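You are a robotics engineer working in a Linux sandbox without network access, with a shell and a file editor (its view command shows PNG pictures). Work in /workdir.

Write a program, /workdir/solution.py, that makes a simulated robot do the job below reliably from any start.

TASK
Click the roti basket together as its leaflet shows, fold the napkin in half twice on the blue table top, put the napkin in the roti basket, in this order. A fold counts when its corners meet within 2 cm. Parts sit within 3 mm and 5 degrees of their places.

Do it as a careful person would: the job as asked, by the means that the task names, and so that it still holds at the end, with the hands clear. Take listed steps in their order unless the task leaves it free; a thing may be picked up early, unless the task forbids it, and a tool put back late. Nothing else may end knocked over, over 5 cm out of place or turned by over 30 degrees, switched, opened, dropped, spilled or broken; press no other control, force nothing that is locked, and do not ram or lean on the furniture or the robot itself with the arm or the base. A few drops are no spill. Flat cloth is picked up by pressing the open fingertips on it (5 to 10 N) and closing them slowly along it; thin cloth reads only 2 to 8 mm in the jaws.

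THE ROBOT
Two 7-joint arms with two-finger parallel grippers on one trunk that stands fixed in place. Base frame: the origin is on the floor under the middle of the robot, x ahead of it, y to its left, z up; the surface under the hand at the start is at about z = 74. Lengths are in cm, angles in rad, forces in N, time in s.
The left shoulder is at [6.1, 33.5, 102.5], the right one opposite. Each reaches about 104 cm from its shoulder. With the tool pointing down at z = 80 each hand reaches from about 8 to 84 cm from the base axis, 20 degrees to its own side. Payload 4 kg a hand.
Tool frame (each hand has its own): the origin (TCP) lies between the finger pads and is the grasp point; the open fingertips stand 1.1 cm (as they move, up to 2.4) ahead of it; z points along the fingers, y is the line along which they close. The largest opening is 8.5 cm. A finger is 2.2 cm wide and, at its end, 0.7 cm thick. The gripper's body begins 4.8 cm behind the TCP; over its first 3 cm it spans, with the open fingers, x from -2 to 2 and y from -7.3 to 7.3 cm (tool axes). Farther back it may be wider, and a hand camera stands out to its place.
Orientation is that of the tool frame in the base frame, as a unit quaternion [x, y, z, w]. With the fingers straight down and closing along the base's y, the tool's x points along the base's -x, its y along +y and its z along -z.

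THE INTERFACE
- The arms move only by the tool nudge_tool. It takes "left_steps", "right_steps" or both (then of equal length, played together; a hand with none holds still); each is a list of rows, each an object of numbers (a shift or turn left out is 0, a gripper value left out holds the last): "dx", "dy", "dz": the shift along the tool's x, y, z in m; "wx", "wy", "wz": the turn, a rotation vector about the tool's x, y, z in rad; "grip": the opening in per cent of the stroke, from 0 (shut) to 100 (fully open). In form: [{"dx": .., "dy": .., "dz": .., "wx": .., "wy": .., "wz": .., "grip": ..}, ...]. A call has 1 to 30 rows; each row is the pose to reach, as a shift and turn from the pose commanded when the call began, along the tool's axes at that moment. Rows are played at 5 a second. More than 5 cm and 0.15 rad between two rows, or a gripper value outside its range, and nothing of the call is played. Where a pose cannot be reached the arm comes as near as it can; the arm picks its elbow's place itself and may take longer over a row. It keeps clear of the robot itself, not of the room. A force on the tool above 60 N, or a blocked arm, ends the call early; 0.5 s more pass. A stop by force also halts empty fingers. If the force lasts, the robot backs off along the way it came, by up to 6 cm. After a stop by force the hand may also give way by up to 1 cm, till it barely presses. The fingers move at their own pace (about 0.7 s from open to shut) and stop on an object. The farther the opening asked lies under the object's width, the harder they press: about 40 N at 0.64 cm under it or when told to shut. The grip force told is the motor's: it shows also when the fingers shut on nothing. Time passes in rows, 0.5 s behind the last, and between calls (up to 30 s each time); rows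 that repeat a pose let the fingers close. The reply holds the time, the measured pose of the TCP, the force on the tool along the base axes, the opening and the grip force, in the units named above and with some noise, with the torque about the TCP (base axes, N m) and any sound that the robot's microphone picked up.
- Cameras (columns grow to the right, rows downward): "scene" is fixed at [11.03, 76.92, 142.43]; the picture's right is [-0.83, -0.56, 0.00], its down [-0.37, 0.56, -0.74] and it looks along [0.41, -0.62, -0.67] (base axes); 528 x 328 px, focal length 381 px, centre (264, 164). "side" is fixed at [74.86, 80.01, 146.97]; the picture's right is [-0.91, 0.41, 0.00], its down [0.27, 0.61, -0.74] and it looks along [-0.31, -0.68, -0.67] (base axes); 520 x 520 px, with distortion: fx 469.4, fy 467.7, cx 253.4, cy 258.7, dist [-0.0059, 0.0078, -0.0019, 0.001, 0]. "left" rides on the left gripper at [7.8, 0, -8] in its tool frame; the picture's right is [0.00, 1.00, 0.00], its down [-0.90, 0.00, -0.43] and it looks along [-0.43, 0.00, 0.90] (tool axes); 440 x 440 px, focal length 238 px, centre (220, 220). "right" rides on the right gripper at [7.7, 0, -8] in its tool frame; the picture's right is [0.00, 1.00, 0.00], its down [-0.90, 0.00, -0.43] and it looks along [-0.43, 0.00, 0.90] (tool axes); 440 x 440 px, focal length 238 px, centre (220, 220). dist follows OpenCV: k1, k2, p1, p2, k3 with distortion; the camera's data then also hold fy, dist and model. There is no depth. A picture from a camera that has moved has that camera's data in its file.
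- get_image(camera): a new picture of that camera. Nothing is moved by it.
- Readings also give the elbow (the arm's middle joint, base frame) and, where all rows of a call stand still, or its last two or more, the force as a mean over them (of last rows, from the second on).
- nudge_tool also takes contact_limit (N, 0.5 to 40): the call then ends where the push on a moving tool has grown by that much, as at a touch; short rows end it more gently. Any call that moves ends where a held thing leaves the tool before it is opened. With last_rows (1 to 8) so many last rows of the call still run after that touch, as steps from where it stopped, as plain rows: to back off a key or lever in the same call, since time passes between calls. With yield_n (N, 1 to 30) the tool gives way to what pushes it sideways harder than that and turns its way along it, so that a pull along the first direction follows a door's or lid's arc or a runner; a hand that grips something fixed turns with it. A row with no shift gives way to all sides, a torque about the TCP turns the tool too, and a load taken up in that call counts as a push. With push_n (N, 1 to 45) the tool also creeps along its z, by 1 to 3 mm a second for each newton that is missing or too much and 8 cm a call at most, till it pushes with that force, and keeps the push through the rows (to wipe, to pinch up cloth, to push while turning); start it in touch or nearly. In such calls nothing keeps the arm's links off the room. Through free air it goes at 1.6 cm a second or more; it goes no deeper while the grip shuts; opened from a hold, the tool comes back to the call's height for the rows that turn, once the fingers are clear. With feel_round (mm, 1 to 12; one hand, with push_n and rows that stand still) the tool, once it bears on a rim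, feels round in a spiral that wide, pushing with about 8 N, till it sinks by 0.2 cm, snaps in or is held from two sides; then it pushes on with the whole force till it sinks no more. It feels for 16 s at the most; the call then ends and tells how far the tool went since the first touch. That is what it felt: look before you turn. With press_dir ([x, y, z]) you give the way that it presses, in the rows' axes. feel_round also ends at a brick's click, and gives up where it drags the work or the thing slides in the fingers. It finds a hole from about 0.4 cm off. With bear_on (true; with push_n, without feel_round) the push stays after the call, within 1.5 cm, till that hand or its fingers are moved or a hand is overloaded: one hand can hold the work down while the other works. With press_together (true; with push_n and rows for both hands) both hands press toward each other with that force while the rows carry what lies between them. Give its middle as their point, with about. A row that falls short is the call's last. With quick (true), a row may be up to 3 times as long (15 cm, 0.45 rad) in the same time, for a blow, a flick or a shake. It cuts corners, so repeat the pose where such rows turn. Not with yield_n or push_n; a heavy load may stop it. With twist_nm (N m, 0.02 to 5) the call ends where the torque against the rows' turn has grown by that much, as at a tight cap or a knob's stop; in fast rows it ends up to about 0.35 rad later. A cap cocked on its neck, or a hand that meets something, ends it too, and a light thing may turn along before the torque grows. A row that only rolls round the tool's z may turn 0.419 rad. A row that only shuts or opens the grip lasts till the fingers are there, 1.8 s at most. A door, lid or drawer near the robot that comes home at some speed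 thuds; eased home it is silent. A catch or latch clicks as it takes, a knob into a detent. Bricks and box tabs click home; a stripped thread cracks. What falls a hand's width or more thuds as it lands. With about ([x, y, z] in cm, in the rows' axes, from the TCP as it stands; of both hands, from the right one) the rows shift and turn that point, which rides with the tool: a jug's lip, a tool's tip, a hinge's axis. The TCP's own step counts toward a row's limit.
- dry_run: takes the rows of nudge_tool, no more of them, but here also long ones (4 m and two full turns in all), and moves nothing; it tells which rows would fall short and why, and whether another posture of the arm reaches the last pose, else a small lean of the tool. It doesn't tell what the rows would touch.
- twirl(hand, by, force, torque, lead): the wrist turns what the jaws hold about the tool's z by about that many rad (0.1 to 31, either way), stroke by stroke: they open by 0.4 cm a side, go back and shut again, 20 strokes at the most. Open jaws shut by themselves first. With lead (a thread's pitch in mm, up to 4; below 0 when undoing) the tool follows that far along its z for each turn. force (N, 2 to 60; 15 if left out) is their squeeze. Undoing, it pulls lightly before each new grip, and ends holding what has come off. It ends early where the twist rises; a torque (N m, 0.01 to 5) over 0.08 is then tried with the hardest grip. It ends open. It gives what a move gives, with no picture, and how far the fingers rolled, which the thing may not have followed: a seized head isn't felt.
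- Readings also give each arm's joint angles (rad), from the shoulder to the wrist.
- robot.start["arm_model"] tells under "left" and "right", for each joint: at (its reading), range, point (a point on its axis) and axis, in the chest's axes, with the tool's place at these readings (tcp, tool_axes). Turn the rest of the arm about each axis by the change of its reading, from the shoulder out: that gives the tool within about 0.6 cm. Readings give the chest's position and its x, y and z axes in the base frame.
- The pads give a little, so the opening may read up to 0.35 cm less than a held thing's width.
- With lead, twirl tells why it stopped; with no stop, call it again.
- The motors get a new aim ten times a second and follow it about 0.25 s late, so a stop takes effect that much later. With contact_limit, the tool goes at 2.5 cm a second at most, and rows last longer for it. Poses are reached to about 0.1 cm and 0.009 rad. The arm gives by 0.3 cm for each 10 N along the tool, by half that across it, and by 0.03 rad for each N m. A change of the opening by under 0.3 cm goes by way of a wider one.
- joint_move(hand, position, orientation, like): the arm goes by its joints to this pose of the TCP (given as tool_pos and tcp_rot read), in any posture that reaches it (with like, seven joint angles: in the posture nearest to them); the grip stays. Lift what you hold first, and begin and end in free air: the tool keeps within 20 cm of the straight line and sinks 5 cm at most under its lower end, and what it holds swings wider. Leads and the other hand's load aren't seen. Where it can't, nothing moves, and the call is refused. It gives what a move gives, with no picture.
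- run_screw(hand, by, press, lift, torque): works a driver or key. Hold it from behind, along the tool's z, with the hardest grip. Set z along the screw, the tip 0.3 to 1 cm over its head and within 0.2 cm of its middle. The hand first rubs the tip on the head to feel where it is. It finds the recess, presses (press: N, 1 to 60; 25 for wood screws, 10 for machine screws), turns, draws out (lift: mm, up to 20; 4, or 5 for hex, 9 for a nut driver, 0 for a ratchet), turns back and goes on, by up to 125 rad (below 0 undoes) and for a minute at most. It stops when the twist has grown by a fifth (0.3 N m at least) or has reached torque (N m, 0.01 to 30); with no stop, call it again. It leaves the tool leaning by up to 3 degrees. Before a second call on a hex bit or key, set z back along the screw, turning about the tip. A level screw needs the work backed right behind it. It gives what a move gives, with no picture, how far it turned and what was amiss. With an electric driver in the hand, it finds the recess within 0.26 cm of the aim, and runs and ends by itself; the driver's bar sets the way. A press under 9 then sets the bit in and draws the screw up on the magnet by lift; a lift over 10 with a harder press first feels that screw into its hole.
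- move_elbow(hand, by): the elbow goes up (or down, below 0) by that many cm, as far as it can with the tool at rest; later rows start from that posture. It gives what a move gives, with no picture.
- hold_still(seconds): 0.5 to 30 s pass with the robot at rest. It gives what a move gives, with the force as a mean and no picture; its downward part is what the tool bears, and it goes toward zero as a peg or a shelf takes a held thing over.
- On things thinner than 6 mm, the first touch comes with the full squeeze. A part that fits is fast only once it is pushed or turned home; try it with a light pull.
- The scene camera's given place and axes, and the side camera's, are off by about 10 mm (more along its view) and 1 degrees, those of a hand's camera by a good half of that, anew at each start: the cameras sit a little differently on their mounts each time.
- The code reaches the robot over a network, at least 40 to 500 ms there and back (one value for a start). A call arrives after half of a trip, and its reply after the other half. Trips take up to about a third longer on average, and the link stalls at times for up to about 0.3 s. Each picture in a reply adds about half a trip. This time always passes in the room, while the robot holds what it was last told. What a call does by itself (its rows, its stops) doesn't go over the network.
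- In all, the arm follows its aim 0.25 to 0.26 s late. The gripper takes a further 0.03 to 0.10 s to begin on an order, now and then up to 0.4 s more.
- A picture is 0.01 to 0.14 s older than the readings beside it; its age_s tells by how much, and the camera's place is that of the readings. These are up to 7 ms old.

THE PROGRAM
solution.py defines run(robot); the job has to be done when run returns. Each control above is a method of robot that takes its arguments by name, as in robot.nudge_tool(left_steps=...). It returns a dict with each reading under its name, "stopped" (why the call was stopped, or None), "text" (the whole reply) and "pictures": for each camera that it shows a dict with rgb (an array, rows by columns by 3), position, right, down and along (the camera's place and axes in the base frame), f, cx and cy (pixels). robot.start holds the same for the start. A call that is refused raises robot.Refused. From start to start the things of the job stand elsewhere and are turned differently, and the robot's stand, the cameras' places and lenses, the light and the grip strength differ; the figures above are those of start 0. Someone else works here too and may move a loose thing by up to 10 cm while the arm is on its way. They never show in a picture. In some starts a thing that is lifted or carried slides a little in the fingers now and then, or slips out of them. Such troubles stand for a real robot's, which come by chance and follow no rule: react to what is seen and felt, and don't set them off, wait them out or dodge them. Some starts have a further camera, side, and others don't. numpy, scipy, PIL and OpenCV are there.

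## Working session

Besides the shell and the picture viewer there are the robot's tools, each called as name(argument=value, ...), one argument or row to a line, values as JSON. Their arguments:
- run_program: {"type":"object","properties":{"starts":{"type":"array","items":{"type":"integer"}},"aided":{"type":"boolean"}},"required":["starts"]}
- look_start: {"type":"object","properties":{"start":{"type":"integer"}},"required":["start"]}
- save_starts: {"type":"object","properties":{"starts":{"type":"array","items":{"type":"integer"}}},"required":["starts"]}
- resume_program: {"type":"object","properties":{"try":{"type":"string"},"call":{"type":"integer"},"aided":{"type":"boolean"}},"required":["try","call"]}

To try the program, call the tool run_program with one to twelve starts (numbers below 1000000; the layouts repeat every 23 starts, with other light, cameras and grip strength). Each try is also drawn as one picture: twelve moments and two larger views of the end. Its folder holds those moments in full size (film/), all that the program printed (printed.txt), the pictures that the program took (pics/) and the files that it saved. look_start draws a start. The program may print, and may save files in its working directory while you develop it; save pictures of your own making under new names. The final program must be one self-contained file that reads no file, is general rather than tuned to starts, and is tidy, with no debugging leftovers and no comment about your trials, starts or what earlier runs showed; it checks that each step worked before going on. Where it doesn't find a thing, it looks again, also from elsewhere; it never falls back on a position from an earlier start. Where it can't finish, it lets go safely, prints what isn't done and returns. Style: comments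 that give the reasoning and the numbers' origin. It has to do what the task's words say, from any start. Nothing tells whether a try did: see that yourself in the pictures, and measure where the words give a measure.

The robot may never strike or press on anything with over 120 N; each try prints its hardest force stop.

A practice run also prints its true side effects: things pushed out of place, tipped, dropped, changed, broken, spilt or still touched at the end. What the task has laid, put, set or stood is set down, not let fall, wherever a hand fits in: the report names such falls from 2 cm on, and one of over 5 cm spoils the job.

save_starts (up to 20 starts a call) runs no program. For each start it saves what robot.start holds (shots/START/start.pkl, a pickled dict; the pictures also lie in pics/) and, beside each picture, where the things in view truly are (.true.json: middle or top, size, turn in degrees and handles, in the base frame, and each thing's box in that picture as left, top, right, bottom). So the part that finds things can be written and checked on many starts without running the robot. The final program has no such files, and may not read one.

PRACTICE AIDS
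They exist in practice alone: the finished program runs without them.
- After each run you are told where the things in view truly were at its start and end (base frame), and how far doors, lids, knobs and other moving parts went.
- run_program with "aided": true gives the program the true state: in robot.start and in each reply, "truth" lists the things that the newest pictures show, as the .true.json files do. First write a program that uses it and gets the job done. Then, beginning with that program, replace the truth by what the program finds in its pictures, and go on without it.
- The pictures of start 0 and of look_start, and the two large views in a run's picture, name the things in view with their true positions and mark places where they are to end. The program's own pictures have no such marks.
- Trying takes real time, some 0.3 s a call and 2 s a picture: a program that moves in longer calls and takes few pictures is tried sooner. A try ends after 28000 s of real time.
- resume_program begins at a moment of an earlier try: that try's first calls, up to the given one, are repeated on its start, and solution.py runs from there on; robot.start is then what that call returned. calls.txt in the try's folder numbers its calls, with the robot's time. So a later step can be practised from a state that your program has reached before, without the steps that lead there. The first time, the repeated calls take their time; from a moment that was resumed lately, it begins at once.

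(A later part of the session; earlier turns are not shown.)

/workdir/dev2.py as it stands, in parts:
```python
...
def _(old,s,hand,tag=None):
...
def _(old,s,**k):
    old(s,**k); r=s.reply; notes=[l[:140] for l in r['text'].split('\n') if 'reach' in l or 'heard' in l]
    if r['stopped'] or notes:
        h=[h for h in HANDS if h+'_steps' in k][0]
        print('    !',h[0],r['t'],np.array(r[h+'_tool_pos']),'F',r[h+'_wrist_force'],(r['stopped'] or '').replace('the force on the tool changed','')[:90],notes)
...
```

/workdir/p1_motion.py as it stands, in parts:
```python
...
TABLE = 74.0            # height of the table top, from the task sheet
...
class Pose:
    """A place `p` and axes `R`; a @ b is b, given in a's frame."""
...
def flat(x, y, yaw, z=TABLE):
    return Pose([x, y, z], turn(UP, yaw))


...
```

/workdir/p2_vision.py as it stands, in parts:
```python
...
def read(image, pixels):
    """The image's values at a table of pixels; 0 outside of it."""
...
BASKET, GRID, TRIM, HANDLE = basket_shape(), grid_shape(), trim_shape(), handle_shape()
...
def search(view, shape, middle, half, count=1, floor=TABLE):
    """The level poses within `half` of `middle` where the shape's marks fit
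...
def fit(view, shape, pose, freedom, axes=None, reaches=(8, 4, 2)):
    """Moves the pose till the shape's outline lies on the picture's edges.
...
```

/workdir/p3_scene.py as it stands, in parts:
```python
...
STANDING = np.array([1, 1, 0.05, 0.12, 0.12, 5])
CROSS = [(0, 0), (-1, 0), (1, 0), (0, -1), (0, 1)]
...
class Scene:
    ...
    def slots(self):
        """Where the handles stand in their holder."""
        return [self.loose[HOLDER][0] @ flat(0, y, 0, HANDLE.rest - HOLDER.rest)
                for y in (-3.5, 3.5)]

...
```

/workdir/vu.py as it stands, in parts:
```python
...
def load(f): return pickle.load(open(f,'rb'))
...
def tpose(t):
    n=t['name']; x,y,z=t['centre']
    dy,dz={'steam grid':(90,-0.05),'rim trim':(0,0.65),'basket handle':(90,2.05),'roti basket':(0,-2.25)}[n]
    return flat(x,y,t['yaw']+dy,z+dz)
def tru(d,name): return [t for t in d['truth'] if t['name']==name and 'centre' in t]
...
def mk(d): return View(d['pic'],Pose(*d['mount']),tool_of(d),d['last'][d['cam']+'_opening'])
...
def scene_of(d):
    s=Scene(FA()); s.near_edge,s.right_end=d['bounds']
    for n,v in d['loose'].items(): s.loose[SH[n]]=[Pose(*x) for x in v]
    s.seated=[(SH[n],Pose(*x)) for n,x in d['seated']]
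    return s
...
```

```bash
cd /workdir; cat p2_vision.py
```

```text
# ------------------------------------------------------------------ pictures

def small_pose(numbers):
    """A shift in cm and a rotation vector in degrees."""
    axes = Rotation.from_rotvec(np.radians(numbers[3:])).as_matrix()
    return Pose(numbers[:3], axes)


def ramp(value, low, high):
    return np.clip((value - low) / (high - low), 0, 1)


def read(image, pixels):
    """The image's values at a table of pixels; 0 outside of it."""
    table = np.clip(pixels, -9, 9999).astype(np.float32).reshape(-1, *pixels.shape[-2:])
    if not table.size:
        return np.zeros(pixels.shape[:-1])
    values = cv2.remap(image, table[..., 0], table[..., 1], cv2.INTER_LINEAR)
    return values.reshape(pixels.shape[:-1] + image.shape[2:])


def lattice(middle, half, cell):
    """Points of a level square about `middle`; rows run along x."""
    steps = np.arange(-round(half / cell), round(half / cell) + 1) * cell
    return middle + np.stack(np.broadcast_arrays(steps[:, None], steps, 0.0), -1)


def peak_offset(before, peak, after):
    return 0.5 * (before - after) / np.minimum(before - 2 * peak + after, -1e-9)


def largest_patch(mask):
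    _, labels, stats, _ = cv2.connectedComponentsWithStats(mask.astype(np.uint8))
    if len(stats) < 2:
        return mask
    return labels == 1 + stats[1:, cv2.CC_STAT_AREA].argmax()


def colours(rgb):
    """Maps from 0 to 1 of the colours of the job's things. Ratios of channels
    do not change with the light's strength. Once the table top is balanced to
    a fixed blue, (R-G)/(R+G) is 0.53 on the basket and 0.2 at most elsewhere;
    (B-R)/(B+R) is 0.24 on the table, -0.11 on cream parts, -0.33 on wood."""
    rgb = cv2.GaussianBlur(rgb, (0, 0), 0.6) + 2
    table = rgb[(rgb[..., 2] > 1.3 * rgb[..., 0]) & (rgb[..., 1] > 50)]
    if len(table) > 0.03 * rgb[..., 0].size:
        rgb *= [0.755, 1, 1.235] / np.median(table / table[:, 1:2], axis=0)
    r, g, b = cv2.split(rgb)
    blue = ramp((b - r) / (b + r), 0.03, 0.15) * ramp(g, 25, 40)
    red = ramp((r - g) / (r + g), 0.27, 0.43)
    tan = ramp((r - b) / (r + b), 0.18, 0.28) * (1 - red)
    pale = ramp(1 - blue - red - tan, 0, 1) * ramp(g, 60, 95)
    # Warm light turns a cream part nearly tan, and its shaded side is dim.
    cream = (1 - blue - red) * (1 - 0.7 * ramp((r - b) / (r + b), 0.24, 0.32)) * ramp(g, 30, 50)
    relief = np.tanh(8 * (g / cv2.GaussianBlur(g, (0, 0), 6) - 1))
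    # In red light the napkin's checks vanish, and a trim or handle on it shows
    # brighter than its own shade. A grid's bars are too thin to count as rods.
    rod = ramp(r / cv2.GaussianBlur(r, (0, 0), 6), 1.0, 1.1) * (1 - blue - red)
    rod = cv2.GaussianBlur(cv2.erode(rod, cv2.getStructuringElement(cv2.MORPH_ELLIPSE, (5, 5))), (0, 0), 1.5)
    return dict(blue=blue, red=red, tan=tan, cream=cream, pale=pale, relief=relief, rod=rod)


def fingers(opening):
    """Corners of the palm, the pads and the linkages in the tool's frame."""
    gap, tip = opening / 2, tip_ahead(opening)
    # Back from the tip, inner side, outer side, half width; from pictures.
    pad = [(0, gap, gap + 0.7, 1.1), (3.7, gap, gap + 1.1, 1.2)]
    linkage = [(3.7, gap + 0.3, gap + 1.2, 1.3), (4.9, gap + 0.4, gap + 3.2, 1.5),
               (8.6, 0.9, 6.6, 1.6)]
    palm = block((-2, 2), (-3, 3), (-7, -5.3))
    return [palm] + [np.array([(x, sign * y, tip - back) for back, *sides, half in body
                               for x in (-half, half) for y in sides])
                     for sign in (1, -1) for body in (pad, linkage)]


class View:
    """A hand camera's picture. `mount` sets the camera's told place right."""

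    def __init__(self, picture, mount, tool, opening):
        self.rgb = picture["rgb"].astype(np.float32)
        self.focal = picture["f"]
        # The told centre counts from the picture's corner, OpenCV from the
        # middle of the first pixel.
        self.centre = np.array([picture["cx"], picture["cy"]]) - 0.5
        axes = np.column_stack([picture[k] for k in ("right", "down", "along")])
        self.told = Pose(picture["position"], Rotation.from_matrix(axes).as_matrix())
        self.camera = self.told @ mount
        self.tool = tool
        self.clear = np.ones(self.rgb.shape[:2], np.float32)
        self.hide(fingers(opening), tool)
        self.colour = {name: seen * self.clear
                       for name, seen in colours(self.rgb).items()}

    def project(self, points):
        local = self.camera.local(points)
        depth = np.maximum(local[..., 2:], 1e-3)
        return local[..., :2] / depth * self.focal + self.centre

    def cast(self, pixels, z):
        """Where the rays through the pixels meet the level z."""
        slope = (pixels - self.centre) / self.focal
        rays = np.insert(slope, 2, 1.0, axis=-1) @ self.camera.R.T
        return self.camera.p + rays * ((z - self.camera.p[2]) / rays[..., 2:])

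    def sample(self, image, points):
        return read(image, self.project(points))

    def hull(self, points):
        """The corners, in order, of a convex body's picture: their numbers and
        pixels. A body that reaches behind the camera has none."""
        if self.camera.local(points)[:, 2].min() < 1:
            return np.zeros(0, int), np.zeros((0, 2))
        pixels = self.project(points)
        order = cv2.convexHull(pixels.astype(np.float32), returnPoints=False)[:, 0]
        return order, pixels[order]

    def hide(self, bodies, pose):
        """Marks the picture of a thing as no use for what lies behind it."""
        for body in bodies:
            corners = self.hull(pose.point(body))[1].round().astype(np.int32)
            if len(corners):
                cv2.fillConvexPoly(self.clear, corners, 0)
                cv2.polylines(self.clear, [corners], True, 0, 3)


# -------------------------------------------------------------------- shapes

class Shape:
    """How a thing looks, in its own frame; sizes are measured in pictures.

    rest: height of the origin when the thing stands on the table.
    size: half its length, half its width, and its top over the origin.
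    sure: the least score and support (see search and fit) of a true sight.
    marks: (colour, weight, points on one level), to find it by.
    bodies: corners of its convex pieces, to measure it by. They have `colour`.
    backdrop: further pieces, whose own edges are no use.
    yaws: the turns that it may have."""

    def __init__(self, name, rest, size, sure, marks, bodies=(), colour=None,
                 backdrop=(), yaws=range(0, 180, 3)):
        self.name, self.rest, self.sure, self.marks = name, rest, sure, marks
        self.yaws = yaws
        self.half, self.top = size[:2], size[2]
        self.bodies, self.colour, self.backdrop = bodies, colour, backdrop
        self.box = block((-size[0], size[0]), (-size[1], size[1]), (-rest, self.top))


def spread(xs, ys, z=0.0):
    return np.array([(x, y, z) for x in xs for y in ys], float)


def frame(half_x, half_y, z, step=0.7):
    """Points round a rectangle."""
    points = []
    for way in (0, 90, 180, 270):
        depth, half = (half_y, half_x) if way % 180 else (half_x, half_y)
        count = round(2 * half / step)
        for along in half * ((2 * np.arange(count) + 1) / count - 1):
            points.append(depth * heading(way) + along * heading(way + 90) + z * UP)
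    return np.array(points)


def block(xs, ys, zs, bevel=0.0):
    """Corners of a box between these bounds, its edges bevelled."""
    corners = np.array(list(itertools.product(xs, ys, zs)), float)
    inward = bevel * np.sign(corners.mean(0) - corners)
    return np.vstack([corners + inward * way for way in 1 - np.eye(3)]) if bevel else corners


def ring(middle, radius, axes=np.eye(3)):
    return Pose(middle, axes).point([radius * heading(a) for a in range(0, 360, 15)])


def post(x, y, radius, zs):
    return np.vstack([ring([x, y, z], radius) for z in zs])


def basket_shape():
    """Origin under the floor's middle, x to a wall with sockets."""
    sockets = spread((-10.9, 10.9), (-3.2, 3.2), 4.5)
    rings = np.vstack([sockets + 0.5 * heading(a) for a in range(0, 360, 60)])
    marks = [("red", 1.3, spread((-10.1, 10.1), np.arange(-10, 10.1, 0.5), 4.5)),
             ("red", 0.3, rings), ("red", -0.3, rings[:, [1, 0, 2]]),
             ("red", -0.6, frame(10.9, 10.9, 4.5)), ("red", -0.6, frame(10.9, 10.9, 0))]
    bodies = [post(x, y, 0.8, (2.8, 4.5)) for x, y, _ in sockets]
    bodies += [post(x, y, 0.3, (0, 4.48)) for x, y, _ in spread((-10.1, 10.1), (-10.1, 10.1))]
    # The walls come in pieces, as some of them may be behind the camera.
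    pieces = [(flat(0, 0, way, 0), (y - 2.2, y + 2.2))
              for way in range(0, 360, 90) for y in range(-8, 9, 4)]
    bodies += [side.point(block((10, 10.31), ys, (0, 4.5), 0.09)) for side, ys in pieces]
    floor = [side.point(block((9.3, 10.2), ys, (0, 0.1))) for side, ys in pieces]
    return Shape("basket", 0.0, (11.7, 10.4, 4.5), (0.55, 0.4), marks, bodies, "red", floor)


def grid_shape():
    """Origin on the plate's top, x along it. It has 15 by 7 holes, a fin on
    top, and a rail under each outer row of holes."""
    along, across = np.arange(-7, 8) * 1.262, np.arange(-3, 4) * 1.274
    holes = spread(along, across[1:-1])
    holes = holes[(abs(holes[:, 0]) > 3) | (holes[:, 1] != 0)]
    crossings = spread(along[1:] - 0.63, across[1:] - 0.64)
    marks = [("relief", 0.35, crossings), ("relief", -0.35, holes),
             ("pale", 0.3, frame(9.5, 4.5, 0)), ("pale", -0.3, frame(10.4, 5.4, 0))]
    xs, ys = (np.r_[-end, np.add.outer(middles, (-0.33, 0.33)).ravel(), end]
              for end, middles in ((9.77, along), (4.78, across)))
    bodies = [block(bar, ys[[0, -1]], (0, 0)) for bar in xs.reshape(-1, 2)]
    bodies += [block(xs[[0, -1]], bar, (0, 0)) for bar in ys.reshape(-1, 2)]
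    bodies.append(block((-2.2, 2.2), (-0.2, 0.2), (0, 0.9)))
    rails = [block((-9.5, 9.5), (y - 0.3, y + 0.3), (-0.8, 0)) for y in (-3.85, 3.85)]
    return Shape("grid", 0.8, (9.8, 4.8, 0.9), (0.6, 0.2), marks, bodies, "pale", rails)


def trim_shape():
    """Origin on the top, x along it. It is a channel, open below."""
    along, across = np.arange(-8.2, 8.3, 0.2), (-0.3, 0, 0.3)
    top, beside = spread(along, across, -0.3), spread(along, (-1.5, 1.5), -0.3)
    marks = [("pale", 0.6, top), ("tan", -0.5, top), ("blue", 0.4, beside),
             ("red", 0.4, beside), ("pale", -0.3, beside),
             ("pale", -0.2, spread((-9.2, -8.9, 8.9, 9.2), across, -0.3))]
    bodies = [block((-8.5, 8.5), (-0.6, 0.6), (-0.6, 0.02), 0.08)]
    bodies += [block((-8.5, 8.5), (0.2 * lip, 0.59 * lip), (-1.3, -0.3)) for lip in (-1, 1)]
    return Shape("trim", 1.3, (8.5, 0.6, 0), (0.75, 0.7), marks, bodies, "cream")


def handle_shape():
    """Origin on the bar's axis, x along it; it rests in its holder. Each leg
    ends in a collar and a peg."""
    centre = np.array([1.8, 0, -1.42])
    bend = [turn([0, 1, 0], a) for a in range(90, 181, 15)]
    rings = [ring([0, 0, 0], 0.51, bend[0]), ring([3.22, 0, -3.4], 0.51)]
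    rings[1:1] = [ring(centre - 1.42 * axes[:, 0], 0.51, axes) for axes in bend]
    half = [np.vstack(pair) for pair in zip(rings, rings[1:])]
    half += [post(3.22, 0, 0.7, (-3.34, -3.57)),
             np.vstack([post(3.22, 0, 0.42, (-3.5, -4.68)), ring([3.22, 0, -4.97], 0.1)])]
    bodies = half + [body * [-1, 1, 1] for body in half]
    return Shape("handle", 5.25, (3.9, 0.7, 0.5), (0, 0.4), [], bodies, "cream")


def fallen_trim_shape():
    """A trim on whatever it has fallen on."""
    along = np.arange(-8.1, 8.2, 0.3)
    marks = [("rod", 1, spread(along, [0], -0.5)),
             ("rod", -0.3, spread(along, (-1.2, 1.2), -0.5))]
    return Shape("trim", 1.3, (8.5, 0.6, 0), (0.78, 0), marks)


def lying_handle_shape():
    """A handle on its side. Origin between the straight pieces of its legs,
    x along them."""
    bend = [(-0.73, 1.8, 0) + 1.42 * heading(a) for a in range(95, 180, 15)]
    half = np.vstack([spread([-2.15], np.arange(0.2, 1.9, 0.4)), bend,
                      spread(np.arange(-0.65, 2.4, 0.4), [3.22])])
    marks = [("rod", 1, np.vstack([half, half * [1, -1, 1]])),
             ("rod", -0.5, spread((-1, 0, 1, 2), np.arange(-2, 2.1, 0.5)))]
    return Shape("handle", 0.65, (2.8, 3.9, 0.7), (0.56, 0), marks, yaws=range(0, 360, 6))


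def holder_shape():
    """The wooden block that the handles stand in; origin on its top, x along
    their bars."""
    marks = [("tan", 0.75, spread(np.arange(-3.8, 3.9, 0.4), (-5.6, -1.5, 0, 1.5, 5.6))),
             ("blue", 0.35, frame(5.2, 6.9, 0)), ("tan", -0.75, frame(5.2, 6.9, 0)),
             ("blue", -0.35, frame(3.9, 5.6, 0))]
    return Shape("holder", 0.8, (4.3, 6.0, 0), (0.7, 0), marks)


def napkin_shape():
    inside = spread(*[np.arange(-13.5, 14, 0.75)] * 2)
    marks = [("tan", 0.7, inside), ("pale", 0.3, inside), ("blue", -0.6, frame(14, 14, 0)),
             ("blue", 0.6, frame(16, 16, 0)), ("tan", -0.6, frame(16, 16, 0))]
    return Shape("napkin", 0.1, (15.2, 15.2, 0), (0.5, 0), marks)


def leaflet_shape():
    """The board that faces the robot and leans back by 36 degrees; origin in
    the middle of its foot, x along the foot, and the board toward -y. In front
    of it is the table or the napkin."""
    along = np.arange(-20.5, 21, 0.5)
    foot, front = spread(along, [-0.5], 0.7), spread(along, (0.7, 1.4, 2.1))
    marks = [("pale", 0.5, foot), ("tan", -0.7, foot),
             ("blue", 0.4, front), ("tan", 0.7, front), ("pale", -0.1, front)]
    for z in (1, 4):
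        board = spread(along, [-0.73 * z], z)
        marks += [("blue", -0.3, board), ("tan", -0.3, board),
                  ("pale", -0.15, spread((-22.5, -21.7, 21.7, 22.5), [-0.73 * z], z))]
    return Shape("leaflet", 0.0, (21, 0, 26.5), (0.5, 0), marks, yaws=range(63, 120, 3))


BASKET, GRID, TRIM, HANDLE = basket_shape(), grid_shape(), trim_shape(), handle_shape()
HOLDER, NAPKIN, LEAFLET = holder_shape(), napkin_shape(), leaflet_shape()
LYING = lying_handle_shape()
# A grid lands fin up, a trim mostly upright, a handle on its side.
FALLEN = {GRID: GRID, TRIM: fallen_trim_shape(), HANDLE: LYING}


# ------------------------------------------------------------------- finding

def search(view, shape, middle, half, count=1, floor=TABLE):
    """The level poses within `half` of `middle` where the shape's marks fit
    best, each with its score, which is about 1 for a clear sight."""
    cell = 0.2 if max(shape.half) < 11 else 0.3
    size = int(max(np.hypot(*points.T[:2]).max() for *_, points in shape.marks) / cell) + 2
    half = round(half / cell) * cell
    maps = [view.sample(view.colour[colour], lattice(
        at_height(middle, floor + shape.rest + points[0, 2]), half + size * cell, cell))
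        for colour, _, points in shape.marks]
    best, yaws = -9.0, 0.0
    for yaw in shape.yaws:
        score = 0
        for seen, (_, weight, points) in zip(maps, shape.marks):
            cells = np.round((points @ turn(UP, yaw).T)[:, :2] / cell).astype(int)
            kernel = np.zeros((2 * size + 1,) * 2, np.float32)
            np.add.at(kernel, tuple(cells.T + size), weight / len(points))
            score = score + cv2.matchTemplate(seen, kernel, cv2.TM_CCORR)
        best, yaws = np.maximum(score, best), np.where(score > best, yaw, yaws)
    places, found = lattice(middle, half, cell), []
    for _ in range(count):
        at = np.unravel_index(best.argmax(), best.shape)
        pose = flat(*places[at][:2], yaws[at], floor + shape.rest)
        found.append((best[at], pose))
        taken = np.multiply(shape.half, (1.6, 1)) + 1.5
        best[(abs(pose.local(places)[..., :2]) < taken).all(-1)] = -9
    return found


def settle(views, shape, pose):
    """Shifts and tilts a level pose till the shape's marks fit best in all the
    views, by keeping the best of many random changes. Returns score and pose."""
    def axes(numbers):
        return Rotation.from_euler("xyz", numbers[..., 3:], degrees=True).as_matrix()

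    def scores(numbers):
        total = 0
        for colour, weight, points in shape.marks:
            places = numbers[:, None, :3] + points @ axes(numbers).transpose(0, 2, 1)
            seen = [view.sample(view.colour[colour], places) for view in views]
            total = total + weight * np.mean(seen, (0, 2))
        return total

    chance = np.random.default_rng(0)
    best = np.array([[*pose.p, 0, 0, pose.yaw]])
    reach = np.array([1, 1, 1, 12 * (shape.half[1] > 1), 6, 4])   # a rod's roll doesn't show
    for shrink in np.linspace(1, 0.3, 24):
        changes = reach * chance.normal(size=(150, 6)) * chance.choice([0, 0.1, 0.3, 1], (150, 6))
        # A grid also fits fairly when it is one row of holes off.
        jumps = spread(*[(-1.27, 0, 1.27)] * 2) @ axes(best[0]).T
        tries = np.vstack([best, chance.choice(best, 150) + shrink * changes,
                           best[0] + np.pad(jumps, ((0, 0), (0, 3)))])
        tries = tries[tries[:, 2] > TABLE + shape.rest - 0.3]
        best = tries[np.argsort(-scores(tries))[:12]]
    return scores(best)[0], Rough(best[0, :3], axes(best[0]))


def silhouette(view, shape, pose):
    """Points on the thing's outline, one in three pixels: in its own frame, in
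    the picture, and the picture's direction out of the thing at each."""
    solid, sides = np.zeros_like(view.clear), [np.zeros((0, 10))]
    for number, body in enumerate([*shape.bodies, *shape.backdrop]):
        order, corners = view.hull(pose.point(body))
        if len(order):
            cv2.fillConvexPoly(solid, np.round(16 * corners).astype(np.int32), 1, shift=4)
        if number < len(shape.bodies):
            start = np.hstack([body[order], corners])
            sides.append(np.hstack([start, np.roll(start, -1, 0) - start]))
    sides = np.vstack(sides)
    lengths = np.linalg.norm(sides[:, 8:], axis=1)
    ends = np.cumsum(lengths)
    way = np.arange(1.5, lengths.sum(), 3)
    side = np.searchsorted(ends, way)
    points = sides[side, :3] + sides[side, 5:8] * (1 - (ends[side] - way) / lengths[side])[:, None]
    pixels = view.project(pose.point(points))
    out = sides[side, :7:-1] * [1, -1] / lengths[side, None]
    keep = (read(solid, pixels + 2 * out) < 0.3) & (read(view.clear, pixels) > 0.99)
    view.ids = (side[keep], (1 - (ends[side] - way) / lengths[side])[keep], sides)  #DEV
    return points[keep], pixels[keep], out[keep]


def find_edges(view, colour, pixels, out, reach):
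    """How far out from each pixel the colour ends, and how clearly. The colour
    tells which step in the picture is the edge; the step's steepest place,
    which blur does not shift, tells where it is."""
    offsets = np.arange(-reach - 2.5, reach + 2.6, 0.5)
    lines = pixels[:, None] + offsets[:, None] * out[:, None]
    rgb, own = read(view.rgb, lines), read(view.colour[colour], lines)
    slope = np.linalg.norm(rgb[:, 2:] - rgb[:, :-2], axis=-1)
    before, here, after = slope[:, 3:-5], slope[:, 4:-4], slope[:, 5:-3]
    clearly = (own[:, :-10] - own[:, 10:]) * read(view.clear, lines)[:, 10:]
    clearly *= ramp(here, 4, 16) * (here >= before) * (here >= after)
    offsets = offsets[5:-5]
    column = (clearly * np.sqrt(here) * (1 - 0.4 * (offsets / reach) ** 2)).argmax(1)
    at = np.arange(len(pixels)), column
    fine = np.clip(peak_offset(before[at], here[at], after[at]), -1, 1)
    return offsets[column] + 0.5 * fine, ramp(clearly[at], 0.2, 0.7)


def fit(view, shape, pose, freedom, axes=None, reaches=(8, 4, 2)):
    """Moves the pose till the shape's outline lies on the picture's edges.
    `freedom` is how far it may be off along and about `axes`, or its own.
    Returns it with its support: the share of the outline that met an edge."""
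    pivot = Pose(pose.p, pose.R if axes is None else axes)
    inner = pivot.inverse() @ pose

    def moved(numbers):
        return pivot @ small_pose(numbers[:6] * freedom) @ inner

    def gaps(numbers):
        # Blur and light swell or shrink the whole outline by about 0.25 pixels.
        return np.sum(view.project(moved(numbers).point(points)) * out, 1) + 0.25 * numbers[6] - goal

    def misses(numbers):
        # Stray edges count little. All edges together weigh as much as 40
        # good to 0.3 pixels, since neighbours share their errors.
        soft = np.arcsinh(gaps(numbers) / (0.2 * reach)) * 0.2 * reach
        return np.r_[soft / 0.3 * np.sqrt(40 * weight / (weight.sum() + 20)), numbers]

    numbers = np.zeros(7)
    for reach in reaches:
        points, pixels, out = silhouette(view, shape, moved(numbers))
        if len(points) < 10:
            return pose, 0.0
        offset, weight = find_edges(view, shape.colour, pixels, out, reach)
        goal = np.sum(pixels * out, 1) + offset
        numbers = least_squares(misses, numbers, max_nfev=12).x
    # The few points on a thin thing's ends count as much as its long sides.
    met = weight * (abs(gaps(numbers)) < 1.2)
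    quarter = np.round(np.arctan2(*out.T) / (np.pi / 2)) % 4
    view.last = (pixels, out, offset, weight, gaps(numbers), points)  #DEV
    return moved(numbers), np.mean([met[quarter == q].mean() for q in set(quarter)])


def table_bounds(views):
    """The blue top's near edge (x) and right end (y)."""
    points = lattice(np.array([65, 0, TABLE]), 90, 0.5)
    blue = np.max([view.sample(view.colour["blue"], points) for view in views], 0)
    top = points[largest_patch(blue > 0.7)]
    if len(top) < 2000:
        raise Trouble("the blue table top is not in sight")
    return np.percentile(top[:, :2], 0.2, axis=0)


# --------------------------------------------------------------- calibration

def match_checks(views, pairs, middle, slack):
    """Pixels that show the same spot of the napkin in two views, as rows of
    (view, view, pixel, pixel); sought within `slack` mm of each other."""
    cell, half = 0.1, 14
    points = lattice(middle, 15, cell)
    maps, usable = [], []
    for view in views:
        checks = np.log(view.sample(view.rgb, points)[..., 2] + 10)
        maps.append(cv2.GaussianBlur(checks, (0, 0), 1) - cv2.GaussianBlur(checks, (0, 0), 6))
        cloth = view.sample(view.colour["tan"] + view.colour["pale"], points) > 0.5
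        usable.append(cv2.erode(cloth.astype(np.uint8), np.ones((2 * half + 13,) * 2),
                                borderValue=0))
    rim = half + slack
    spots = np.arange(rim, len(points) - rim, 20)
    rows = []
    for (i, j), a, b in itertools.product(pairs, spots, spots):
        if not (usable[i][a, b] and usable[j][a, b]):
            continue
        likeness = cv2.matchTemplate(
            maps[j][a - rim:a + rim + 1, b - rim:b + rim + 1],
            maps[i][a - half:a + half + 1, b - half:b + half + 1], cv2.TM_CCOEFF_NORMED)
        u, w = np.unravel_index(likeness.argmax(), likeness.shape)
        if likeness[u, w] > 0.8 and 0 < min(u, w) and max(u, w) < 2 * slack:
            shift = np.array([u - slack + peak_offset(*likeness[u - 1:u + 2, w]),
                              w - slack + peak_offset(*likeness[u, w - 1:w + 2]), 0])
            rows.append((i, j, *views[i].project(points[a, b]),
                         *views[j].project(points[a, b] + cell * shift)))
    return np.array(rows).reshape(-1, 6)


def fit_mount(views, middle):
    """The camera's error on its mount, as the one that makes all views of the
    flat, checked napkin agree; None if they don't. The checks repeat every
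    3 cm, so views from like sides come first, and several depths are tried."""
    def misses(numbers):
        ends = np.zeros((2, len(rows), 3))
        for k, view in enumerate(views):
            view.camera = view.told @ small_pose(numbers)
            for end in (0, 1):
                own = rows[:, end] == k
                ends[end, own] = view.cast(rows[own, 2 + 2 * end:4 + 2 * end], middle[2])
        return np.r_[(ends[0] - ends[1])[:, :2].ravel(), 0.03 * numbers]

    pairs = list(itertools.combinations(range(len(views)), 2))
    alike = [(i, j) for i, j in pairs if views[i].told.R[:, 0] @ views[j].told.R[:, 0] > 0.3]
    for depth in (0, -1.2, 1.2):
        numbers, rows = np.array([0, 0, depth, 0, 0, 0.0]), np.zeros((0, 6))
        for some, slack in ((alike, 14), (pairs, 12), (pairs, 6), (pairs, 3)):
            misses(numbers)
            rows = match_checks(views, some, middle, slack)
            numbers = least_squares(misses, numbers, loss="cauchy",
                                    f_scale=0.3 if slack > 10 else 0.03).x
        print("   cal", len(rows), [round(float(np.mean(abs(misses(numbers)) < x)), 2) for x in (0.02, 0.04, 0.07)])  #DEV
        if np.sum(abs(misses(numbers)) < 0.07) > max(1.35 * len(rows), 700):
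            return small_pose(numbers)
    return None
```

```bash
cd /workdir; cat > t63.py <<'EOF'
import glob,re,sys,pickle,numpy as np
np.set_printoptions(precision=1,suppress=True,linewidth=220,sign=' ',floatmode='fixed')
R=[]
for r in sys.argv[1:]:
  for f in glob.glob(f'runs/{r}_start*/log.txt'):
    s=int(f.split('start')[1].split('/')[0].split('_')[0])
    L=open(f).read().splitlines(); P=lambda l:np.array(eval(re.search(r'\[\[.*?\]\]',l).group()))
    k=[i for i,l in enumerate(L) if l.startswith('NAP fold1')]
    if not k: continue
    N=[l for l in L[k[0]:] if l.startswith('NAP')]
    if len(N)<3: continue
    pk=sorted(glob.glob(f.replace('log.txt','*look_down_r.pkl'))); d=pickle.load(open(pk[-1],'rb'))
    x=max(39,d['bounds'][0]+6.5); y=min(8-0.8*(x-39),d['loose']['holder'][0][0][1]-19); O=np.array([x,y,74])
    a,c,b=[(P(l)-O)[:,:2] for l in N[:3]]
    t=np.array([-1,1])/2**.5
    n=[l for l in L if l.startswith('== napkin')][-1]; v=[np.array(x.split(),float) for x in re.findall(r'\[(.*?)\]',n)]
    R.append(((c[2]-c[0])@t,f"{s%23:2d} {r} Ct {(c[2]-c[0])@t:4.1f} f1 A{a[0]} B{a[1]} C{a[2]} | cone dA{c[0]-a[0]} B{c[1]} C{c[2]} | flat dA{b[0]-c[0]} err {v[5][:2]} top {N[1].split('top')[1].split()[0]} {N[1].split('op')[-1][-5:-1]}"))
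for x in sorted(R): print(x[1])
EOF
python t63.py 052 053; grep -H 'NAP pinch' runs/0[34]*_start1/log.txt | sed 's/\[\[.*\]\]//' | head; grep 'sight leaflet' runs/053_start507/log.txt
```

```text
21 053 Ct -0.1 f1 A[ 13.4  15.4] B[ 13.4 -14.9] C[ 13.7 -15.0] | cone dA[-0.3  0.0] B[ 13.9  13.8] C[ 12.9  15.1] | flat dA[-1.2  0.7] err [-0.1  3.1] top 76.9 0.17
14 052 Ct  0.2 f1 A[ 13.3  15.2] B[ 13.5 -15.1] C[ 13.8 -15.1] | cone dA[ 0.0  0.0] B[ 13.6  14.6] C[ 13.2  15.4] | flat dA[-1.3  0.7] err [-0.2  3.1] top 76.7  0.2
20 052 Ct  0.3 f1 A[ 13.3  15.2] B[ 13.4 -15.1] C[ 13.6 -15.1] | cone dA[-0.1  0.0] B[ 13.5  14.6] C[ 13.0  15.4] | flat dA[-1.1  0.7] err [-0.2  3.0] top 77.0  0.2
 5 053 Ct  0.3 f1 A[ 13.4  15.4] B[ 13.5 -15.0] C[ 13.8 -15.1] | cone dA[-0.3  0.1] B[ 13.7  14.4] C[ 12.8  15.6] | flat dA[-1.1  0.6] err [-0.4  2.9] top 76.9 0.17
18 052 Ct  0.4 f1 A[ 13.4  15.1] B[ 13.2 -15.2] C[ 13.5 -15.1] | cone dA[-0.1  0.0] B[ 13.6  14.7] C[ 13.1  15.4] | flat dA[-1.2  0.6] err [-0.3  3.0] top 77.0 0.22
 3 053 Ct  0.4 f1 A[ 13.4  15.2] B[ 13.4 -15.1] C[ 13.7 -15.0] | cone dA[-0.1  0.0] B[ 13.7  14.6] C[ 13.0  15.5] | flat dA[-1.3  0.7] err [-0.0  3.1] top 77.0 0.17
17 052 Ct  0.4 f1 A[ 13.5  15.2] B[ 13.4 -15.1] C[ 13.7 -15.2] | cone dA[-0.1  0.1] B[ 13.7  14.5] C[ 13.0  15.5] | flat dA[-1.3  0.7] err [-0.2  3.1] top 77.0 0.15
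 9 053 Ct  0.4 f1 A[ 13.4  15.4] B[ 13.4 -14.9] C[ 13.7 -14.8] | cone dA[ 0.0  0.1] B[ 13.7  14.3] C[ 12.8  15.5] | flat dA[-1.3  0.6] err [-0.2  2.9] top 77.0 0.15
11 052 Ct  0.4 f1 A[ 13.5  15.3] B[ 13.5 -15.0] C[ 13.8 -15.1] | cone dA[ 0.0  0.0] B[ 13.7  14.5] C[ 13.0  15.4] | flat dA[-1.4  0.8] err [-0.1  3.0] top 76.9 0.21
19 052 Ct  0.6 f1 A[ 13.5  15.4] B[ 13.5 -14.9] C[ 13.8 -15.0] | cone dA[-0.3  0.1] B[ 13.6  14.6] C[ 12.5  15.6] | flat dA[-1.2  0.7] err [-0.2  3.0] top 77.0 0.17
22 053 Ct  0.6 f1 A[ 13.6  15.3] B[ 13.5 -15.0] C[ 13.8 -15.1] | cone dA[-0.1  0.0] B[ 13.6  14.7] C[ 13.0  15.6] | flat dA[-1.3  0.7] err [ 0.0  3.1] top 76.8 0.17
 2 053 Ct  0.6 f1 A[ 13.5  15.1] B[ 13.3 -15.2] C[ 13.7 -15.3] | cone dA[-0.1  0.0] B[ 13.8  14.5] C[ 13.0  15.6] | flat dA[-1.2  0.7] err [-0.2  3.0] top 77.1  0.2
13 052 Ct  0.6 f1 A[ 13.3  15.2] B[ 13.4 -15.1] C[ 13.6 -15.3] | cone dA[-0.1  0.1] B[ 13.8  14.3] C[ 12.7  15.7] | flat dA[-1.2  0.6] err [-0.1  3.0] top 76.9  0.2
 4 053 Ct  0.6 f1 A[ 13.6  15.4] B[ 13.4 -14.9] C[ 13.7 -15.1] | cone dA[-0.5  0.3] B[ 13.7  14.4] C[ 12.3  15.8] | flat dA[-1.2  0.6] err [-0.2  3.1] top 77.0 0.16
 6 053 Ct  1.1 f1 A[ 13.1  14.9] B[ 13.2 -15.5] C[ 13.4 -15.3] | cone dA[-0.1  0.0] B[ 13.9  14.6] C[ 12.6  16.0] | flat dA[-1.2  0.5] err [-0.1  3.2] top 76.9 0.17
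 0 053 Ct  1.1 f1 A[ 13.4  14.8] B[ 13.4 -15.6] C[ 13.8 -15.3] | cone dA[ 0.0  0.0] B[ 13.4  15.0] C[ 13.0  16.0] | flat dA[-1.3  0.6] err [-0.1  3.3] top 77.0 0.15
15 052 Ct  1.2 f1 A[ 13.4  15.1] B[ 13.4 -15.2] C[ 13.6 -15.1] | cone dA[-0.1  0.1] B[ 13.4  14.6] C[ 12.5  16.1] | flat dA[-1.1  0.5] err [-0.1  3.1] top 77.0 0.16
 8 053 Ct  1.3 f1 A[ 13.5  15.2] B[ 13.4 -15.2] C[ 13.6 -15.1] | cone dA[-0.2  0.1] B[ 13.7  14.5] C[ 12.2  16.0] | flat dA[-1.2  0.6] err [-0.3  3.0] top 77.0 0.16
16 052 Ct  1.5 f1 A[ 13.4  15.1] B[ 13.3 -15.2] C[ 13.4 -15.2] | cone dA[-0.1  0.1] B[ 13.8  14.3] C[ 12.1  16.1] | flat dA[-1.6  0.8] err [ 0.2  2.7] top 77.0 0.15
10 052 Ct  1.6 f1 A[ 13.4  15.1] B[ 13.1 -15.3] C[ 13.3 -15.5] | cone dA[-0.1  0.1] B[ 13.0  14.4] C[ 12.1  16.3] | flat dA[-0.9  0.4] err [-0.3  3.1] top 76.8 0.14
12 052 Ct  1.6 f1 A[ 13.3  15.4] B[ 13.4 -14.9] C[ 13.7 -15.0] | cone dA[-0.3  0.1] B[ 13.3  14.7] C[ 11.8  16.6] | flat dA[-1.1  0.4] err [-0.3  3.1] top 76.9 0.14
 7 053 Ct  1.8 f1 A[ 13.5  14.9] B[ 13.3 -15.4] C[ 13.6 -15.3] | cone dA[-0.1  0.1] B[ 13.5  14.5] C[ 12.1  16.2] | flat dA[-1.1  0.5] err [ 0.2  3.3] top 77.0  0.2
 1 053 Ct  3.8 f1 A[ 13.6  14.9] B[ 12.5 -15.5] C[ 11.5 -16.7] | cone dA[ 0.0  0.0] B[ 12.8  14.0] C[ 10.5  17.2] | flat dA[-1.3  0.4] err [ 0.9  3.1] top 77.5 0.16
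runs/038_start1/log.txt:NAP pinch 352.7  top 75.6 d [26.42 26.52 30.26 30.17 40.73 39.59] op [0.19, 0.2]
runs/038_start1/log.txt:NAP pinch 412.9  top 77.1 d [0.83 0.99 0.79 0.46 0.66 0.81] op [8.52, 0.36]
   014 sight leaflet [(0.61, [78.8, -4.6], 90)]
   015 sight leaflet [(0.67, [78.0, -4.6], 90), (0.54, [76.5, -4.0], 81)]
   016 sight leaflet []
```

```bash
cd /workdir; cat vu.py; cat ed.py; cat t62.py; ls runs/053_start515/*.pkl | sed -n '55,80p' | xargs -n1 basename | tr '\n' ' '
```

```text
# offline prelude for pkl files of dev2.py
import itertools,glob,pickle,sys,time,os
for f in('p1_motion.py','p2_vision.py','p3_scene.py','p4_basket.py','p5_cloth.py'): exec(open(f).read())
np.set_printoptions(precision=2,suppress=True,linewidth=200)
from mont import montage
def load(f): return pickle.load(open(f,'rb'))
SH={s.name:s for s in(BASKET,GRID,TRIM,HANDLE,HOLDER,NAPKIN,LEAFLET)}
NAME={'basket':'roti basket','grid':'steam grid','trim':'rim trim','handle':'basket handle'}
def tpose(t):
    n=t['name']; x,y,z=t['centre']
    dy,dz={'steam grid':(90,-0.05),'rim trim':(0,0.65),'basket handle':(90,2.05),'roti basket':(0,-2.25)}[n]
    return flat(x,y,t['yaw']+dy,z+dz)
def tru(d,name): return [t for t in d['truth'] if t['name']==name and 'centre' in t]
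def tool_of(d): h=d['cam']; return Pose(d['last'][h+'_tool_pos'],Rotation.from_quat(d['last'][h+'_tcp_rot']).as_matrix())
def mk(d): return View(d['pic'],Pose(*d['mount']),tool_of(d),d['last'][d['cam']+'_opening'])
def V(r,s,n):
    f=sorted(glob.glob(f'runs/{r:03d}_start{s}/{n:03d}_*.pkl' if isinstance(n,int) else f'runs/{r:03d}_start{s}/*{n}*.pkl'))[0]; d=load(f); return mk(d),d
def nums(P): return np.r_[P.p,np.degrees(Rotation.from_matrix(P.R).as_rotvec())]
def err(P,T): e=T.inverse()@P; return np.r_[e.p,wrap(e.yaw,180)]
def big(v,z=2): return cv2.resize(v.rgb[...,::-1].astype(np.uint8),None,fx=z,fy=z,interpolation=cv2.INTER_CUBIC)
def overlay(v,z=2,crop=None,im=None):
    im=big(v,z) if im is None else im; px,out,off,w,g,_=v.last
    for p,o,f,ww,gg in zip(px,out,off,w,g):
        q=(p+(f+gg)*o+.5)*z-.5; cv2.circle(im,tuple(int(x) for x in np.round(q)),1,(0,200,0) if ww>.5 and abs(gg)<1 else (255,0,255) if ww>.5 else (0,255,255),-1)
    return im if crop is None else im[crop[1]*z:crop[3]*z,crop[0]*z:crop[2]*z]
class FA:
    pass
def scene_of(d):
    s=Scene(FA()); s.near_edge,s.right_end=d['bounds']
    for n,v in d['loose'].items(): s.loose[SH[n]]=[Pose(*x) for x in v]
    s.seated=[(SH[n],Pose(*x)) for n,x in d['seated']]
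    return s
def heldpose(r,s,n):
    for f in sorted(glob.glob(f'runs/{r:03d}_start{s}/*_insert_*.pkl'))[::-1]:
        if int(os.path.basename(f)[:3])<=n and "held" in load(f):
            h=load(f)['held']; return SH[h[0]],Pose(*h[2])
def sub(f,a,b,n=1):
    s=open(f).read(); assert s.count(a)>=1,(f,a); assert n!=1 or s.count(a)==1,(f,a,s.count(a)); open(f,'w').write(s.replace(a,b))
def cut(f,a,b,new):
    s=open(f).read(); i=s.index(a); j=s.index(b,i) if b else len(s); open(f,'w').write(s[:i]+new+s[j:])
from vu import *
ims=[]
for s in range(401,412):
    d=load(sorted(glob.glob(f'runs/052_start{s}/*look_down_r.pkl'))[-1]); v=mk(d); B=Pose(*d['loose']['basket'][0])
    P=lattice(at_height(B.p,TABLE+2),20,0.2); L=B.local(P); off=abs(L[...,:2]).max(-1)
    tan=v.sample(v.colour['tan'],P)>0.5; tan=cv2.morphologyEx(tan.astype(np.uint8),cv2.MORPH_OPEN,np.ones((3,3)))>0
    print(s,tan[off<10].sum()*0.04,tan[(off>11.8)&(off<18)].sum()*0.04, L[tan][:,:2].mean(0).round(1))
    im=v.sample(v.rgb,P).astype(np.uint8)[...,::-1].copy(); im2=im.copy(); im2[tan]=(0,255,0); ims.append(np.vstack([im,im2]))
cv2.imwrite('v.png',np.hstack(ims))
055_in_r.pkl 056_approach_r.pkl 057_look_down_l.pkl 058_look_down_l.pkl 059_look_down_l.pkl 060_look_down_l.pkl 061_look_down_r.pkl 062_look_down_r.pkl 063_look_down_r.pkl 064_look_down_r.pkl 065_look_down_r.pkl 066_look_down_r.pkl 067_look_down_r.pkl 068_look_down_l.pkl 069_look_down_l.pkl 070_look_down_l.pkl 071_look_down_l.pkl 072_look_down_l.pkl 073_look_down_l.pkl 074_look_down_l.pkl 075_look_down_l.pkl 076_look_down_l.pkl 077_look_down_l.pkl 078_look_down_l.pkl 079_look_down_l.pkl 080_look_down_l.pkl 
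```

```bash
cd /workdir; cat > t64.py <<'EOF'
from vu import *
out=[]
for f in sorted(glob.glob('runs/05[123]_start*/*_[ls][ou]*.pkl')):
    d=load(f)
    if not d['loose'].get('holder') or not d['truth']: continue
    H=Pose(*d['loose']['holder'][0]); cam=np.array(d['pic']['position'])
    if np.linalg.norm((cam-H.p)[:2])>16 or cam[2]>112: continue
    v=mk(d); sc=scene_of(d)
    for slot in sc.slots():
        there=any(np.linalg.norm(tpose(t).p-slot.p)<1 for t in tru(d,'basket handle'))
        starts=[flat(*slot.p[:2],slot.yaw,TABLE+HANDLE.rest)@flat(x,y,0,0) for x,y in 0.45*np.array(CROSS)]
        P,sup=max((fit(v,HANDLE,s,STANDING) for s in starts),key=lambda f:f[1])
        out.append((there,round(sup,2),round(np.linalg.norm((cam-H.p)[:2])),round(cam[2]-74),f[5:22]))
    if len(out)>110: break
print([o[1:4] for o in sorted(out) if o[0]]); print([o[1:4] for o in sorted(out) if not o[0]])
EOF
python t64.py | sed 's/np.float64//g; s/[()]//g' | cut -c1-1500
```

```text
[np.float320.44, 8, 24, np.float320.52, 7, 24, np.float320.52, 7, 24, np.float320.54, 11, 24, np.float320.55, 8, 24, np.float320.58, 9, 24, np.float320.59, 7, 24, np.float320.59, 10, 24, np.float320.6, 3, 24, np.float320.6, 3, 24, np.float320.6, 10, 24, np.float320.6, 10, 24, np.float320.61, 3, 24, np.float320.61, 3, 27, np.float320.62, 8, 24, np.float320.63, 8, 24, np.float320.63, 8, 24, np.float320.64, 2, 24, np.float320.64, 7, 24, np.float320.66, 11, 24, np.float320.66, 12, 24, np.float320.67, 2, 24, np.float320.67, 7, 24, np.float320.67, 7, 27, np.float320.68, 9, 24, np.float320.68, 9, 24, np.float320.68, 12, 24, np.float320.69, 7, 27, np.float320.69, 8, 24, np.float320.7, 7, 27, np.float320.7, 7, 27, np.float320.7, 9, 24, np.float320.7, 12, 24, np.float320.7, 13, 24, np.float320.71, 5, 24, np.float320.71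, 9, 24, np.float320.72, 9, 24, np.float320.72, 9, 24, np.float320.72, 10, 24, np.float320.73, 7, 27, np.float320.73, 7, 27, np.float320.74, 5, 24, np.float320.74, 7, 27, np.float320.74, 7, 27, np.float320.75, 5, 24, np.float320.76, 5, 24, np.float320.76, 13, 24, np.float320.77, 4, 24, np.float320.77, 5, 24, np.float320.77, 13, 24, np.float320.77, 13, 24, np.float320.77, 13, 24, np.float320.78, 8, 27, np.float320.78, 12, 24, np.float320.79, 4, 24, np.float320.79, 8, 24, np.float320.79, 13, 24, np.float320.8, 4, 24, np.float320.8, 8, 27, np.float320.82, 4, 24]
[np.float320.1, 12, 24, np.float320.12, 12, 24, np.float320.13, 7, 24, np.float320.14, 7, 24, np.float320.14, 8, 24, np.float320.14, 11, 24, np.float320.14, 12, 24, np.float320.15, 8, 24, np.float320.15, 8, 24, np.float320.16, 7, 24, np.float320.16, 9, 24, np.float320.18, 9, 24, np.float320.18, 13, 24, np.float320.2, 9, 24, np.float320.2, 13, 24, np.float320.21, 7, 24, np.float320.21, 9, 24, np.float320.21, 13, 24, np.float320.21, 13, 24, np.float320.22, 16, 24, np.float320.23, 7, 24, np.float320.24, 9, 24, np.float320.24, 16, 24, np.float320.26, 9, 24, np.float320.26, 9, 24, np.float320.26, 13, 24, np.float320.26, 13, 24, np.float320.28, 8, 27, np.float320.29, 13, 24, np.float320.29, 13, 24, np.float320.3, 3, 24, np.float320.3, 3, 24, np.float320.3, 12, 24, np.float320.32, 8, 27, np.float320.36, 3, 24, np.float320.36, 5, 24, np.float320.38, 3, 24, np.float320.4, 2, 24, np.float320.41, 3, 24, np.float320.41, 7, 27, np.float320.43, 5, 24, np.float320.44, 5, 24, np.float320.44, 7, 27, np.float320.45, 5, 24, np.float320.45, 7, 27, np.float320.45, 7, 27, np.float320.45, 7, 27, np.float320.45, 11, 24, np.float320.46, 7, 27, np.float320.47, 2, 24, np.float320.48, 5, 24, np.float320.54, 3, 27]
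```

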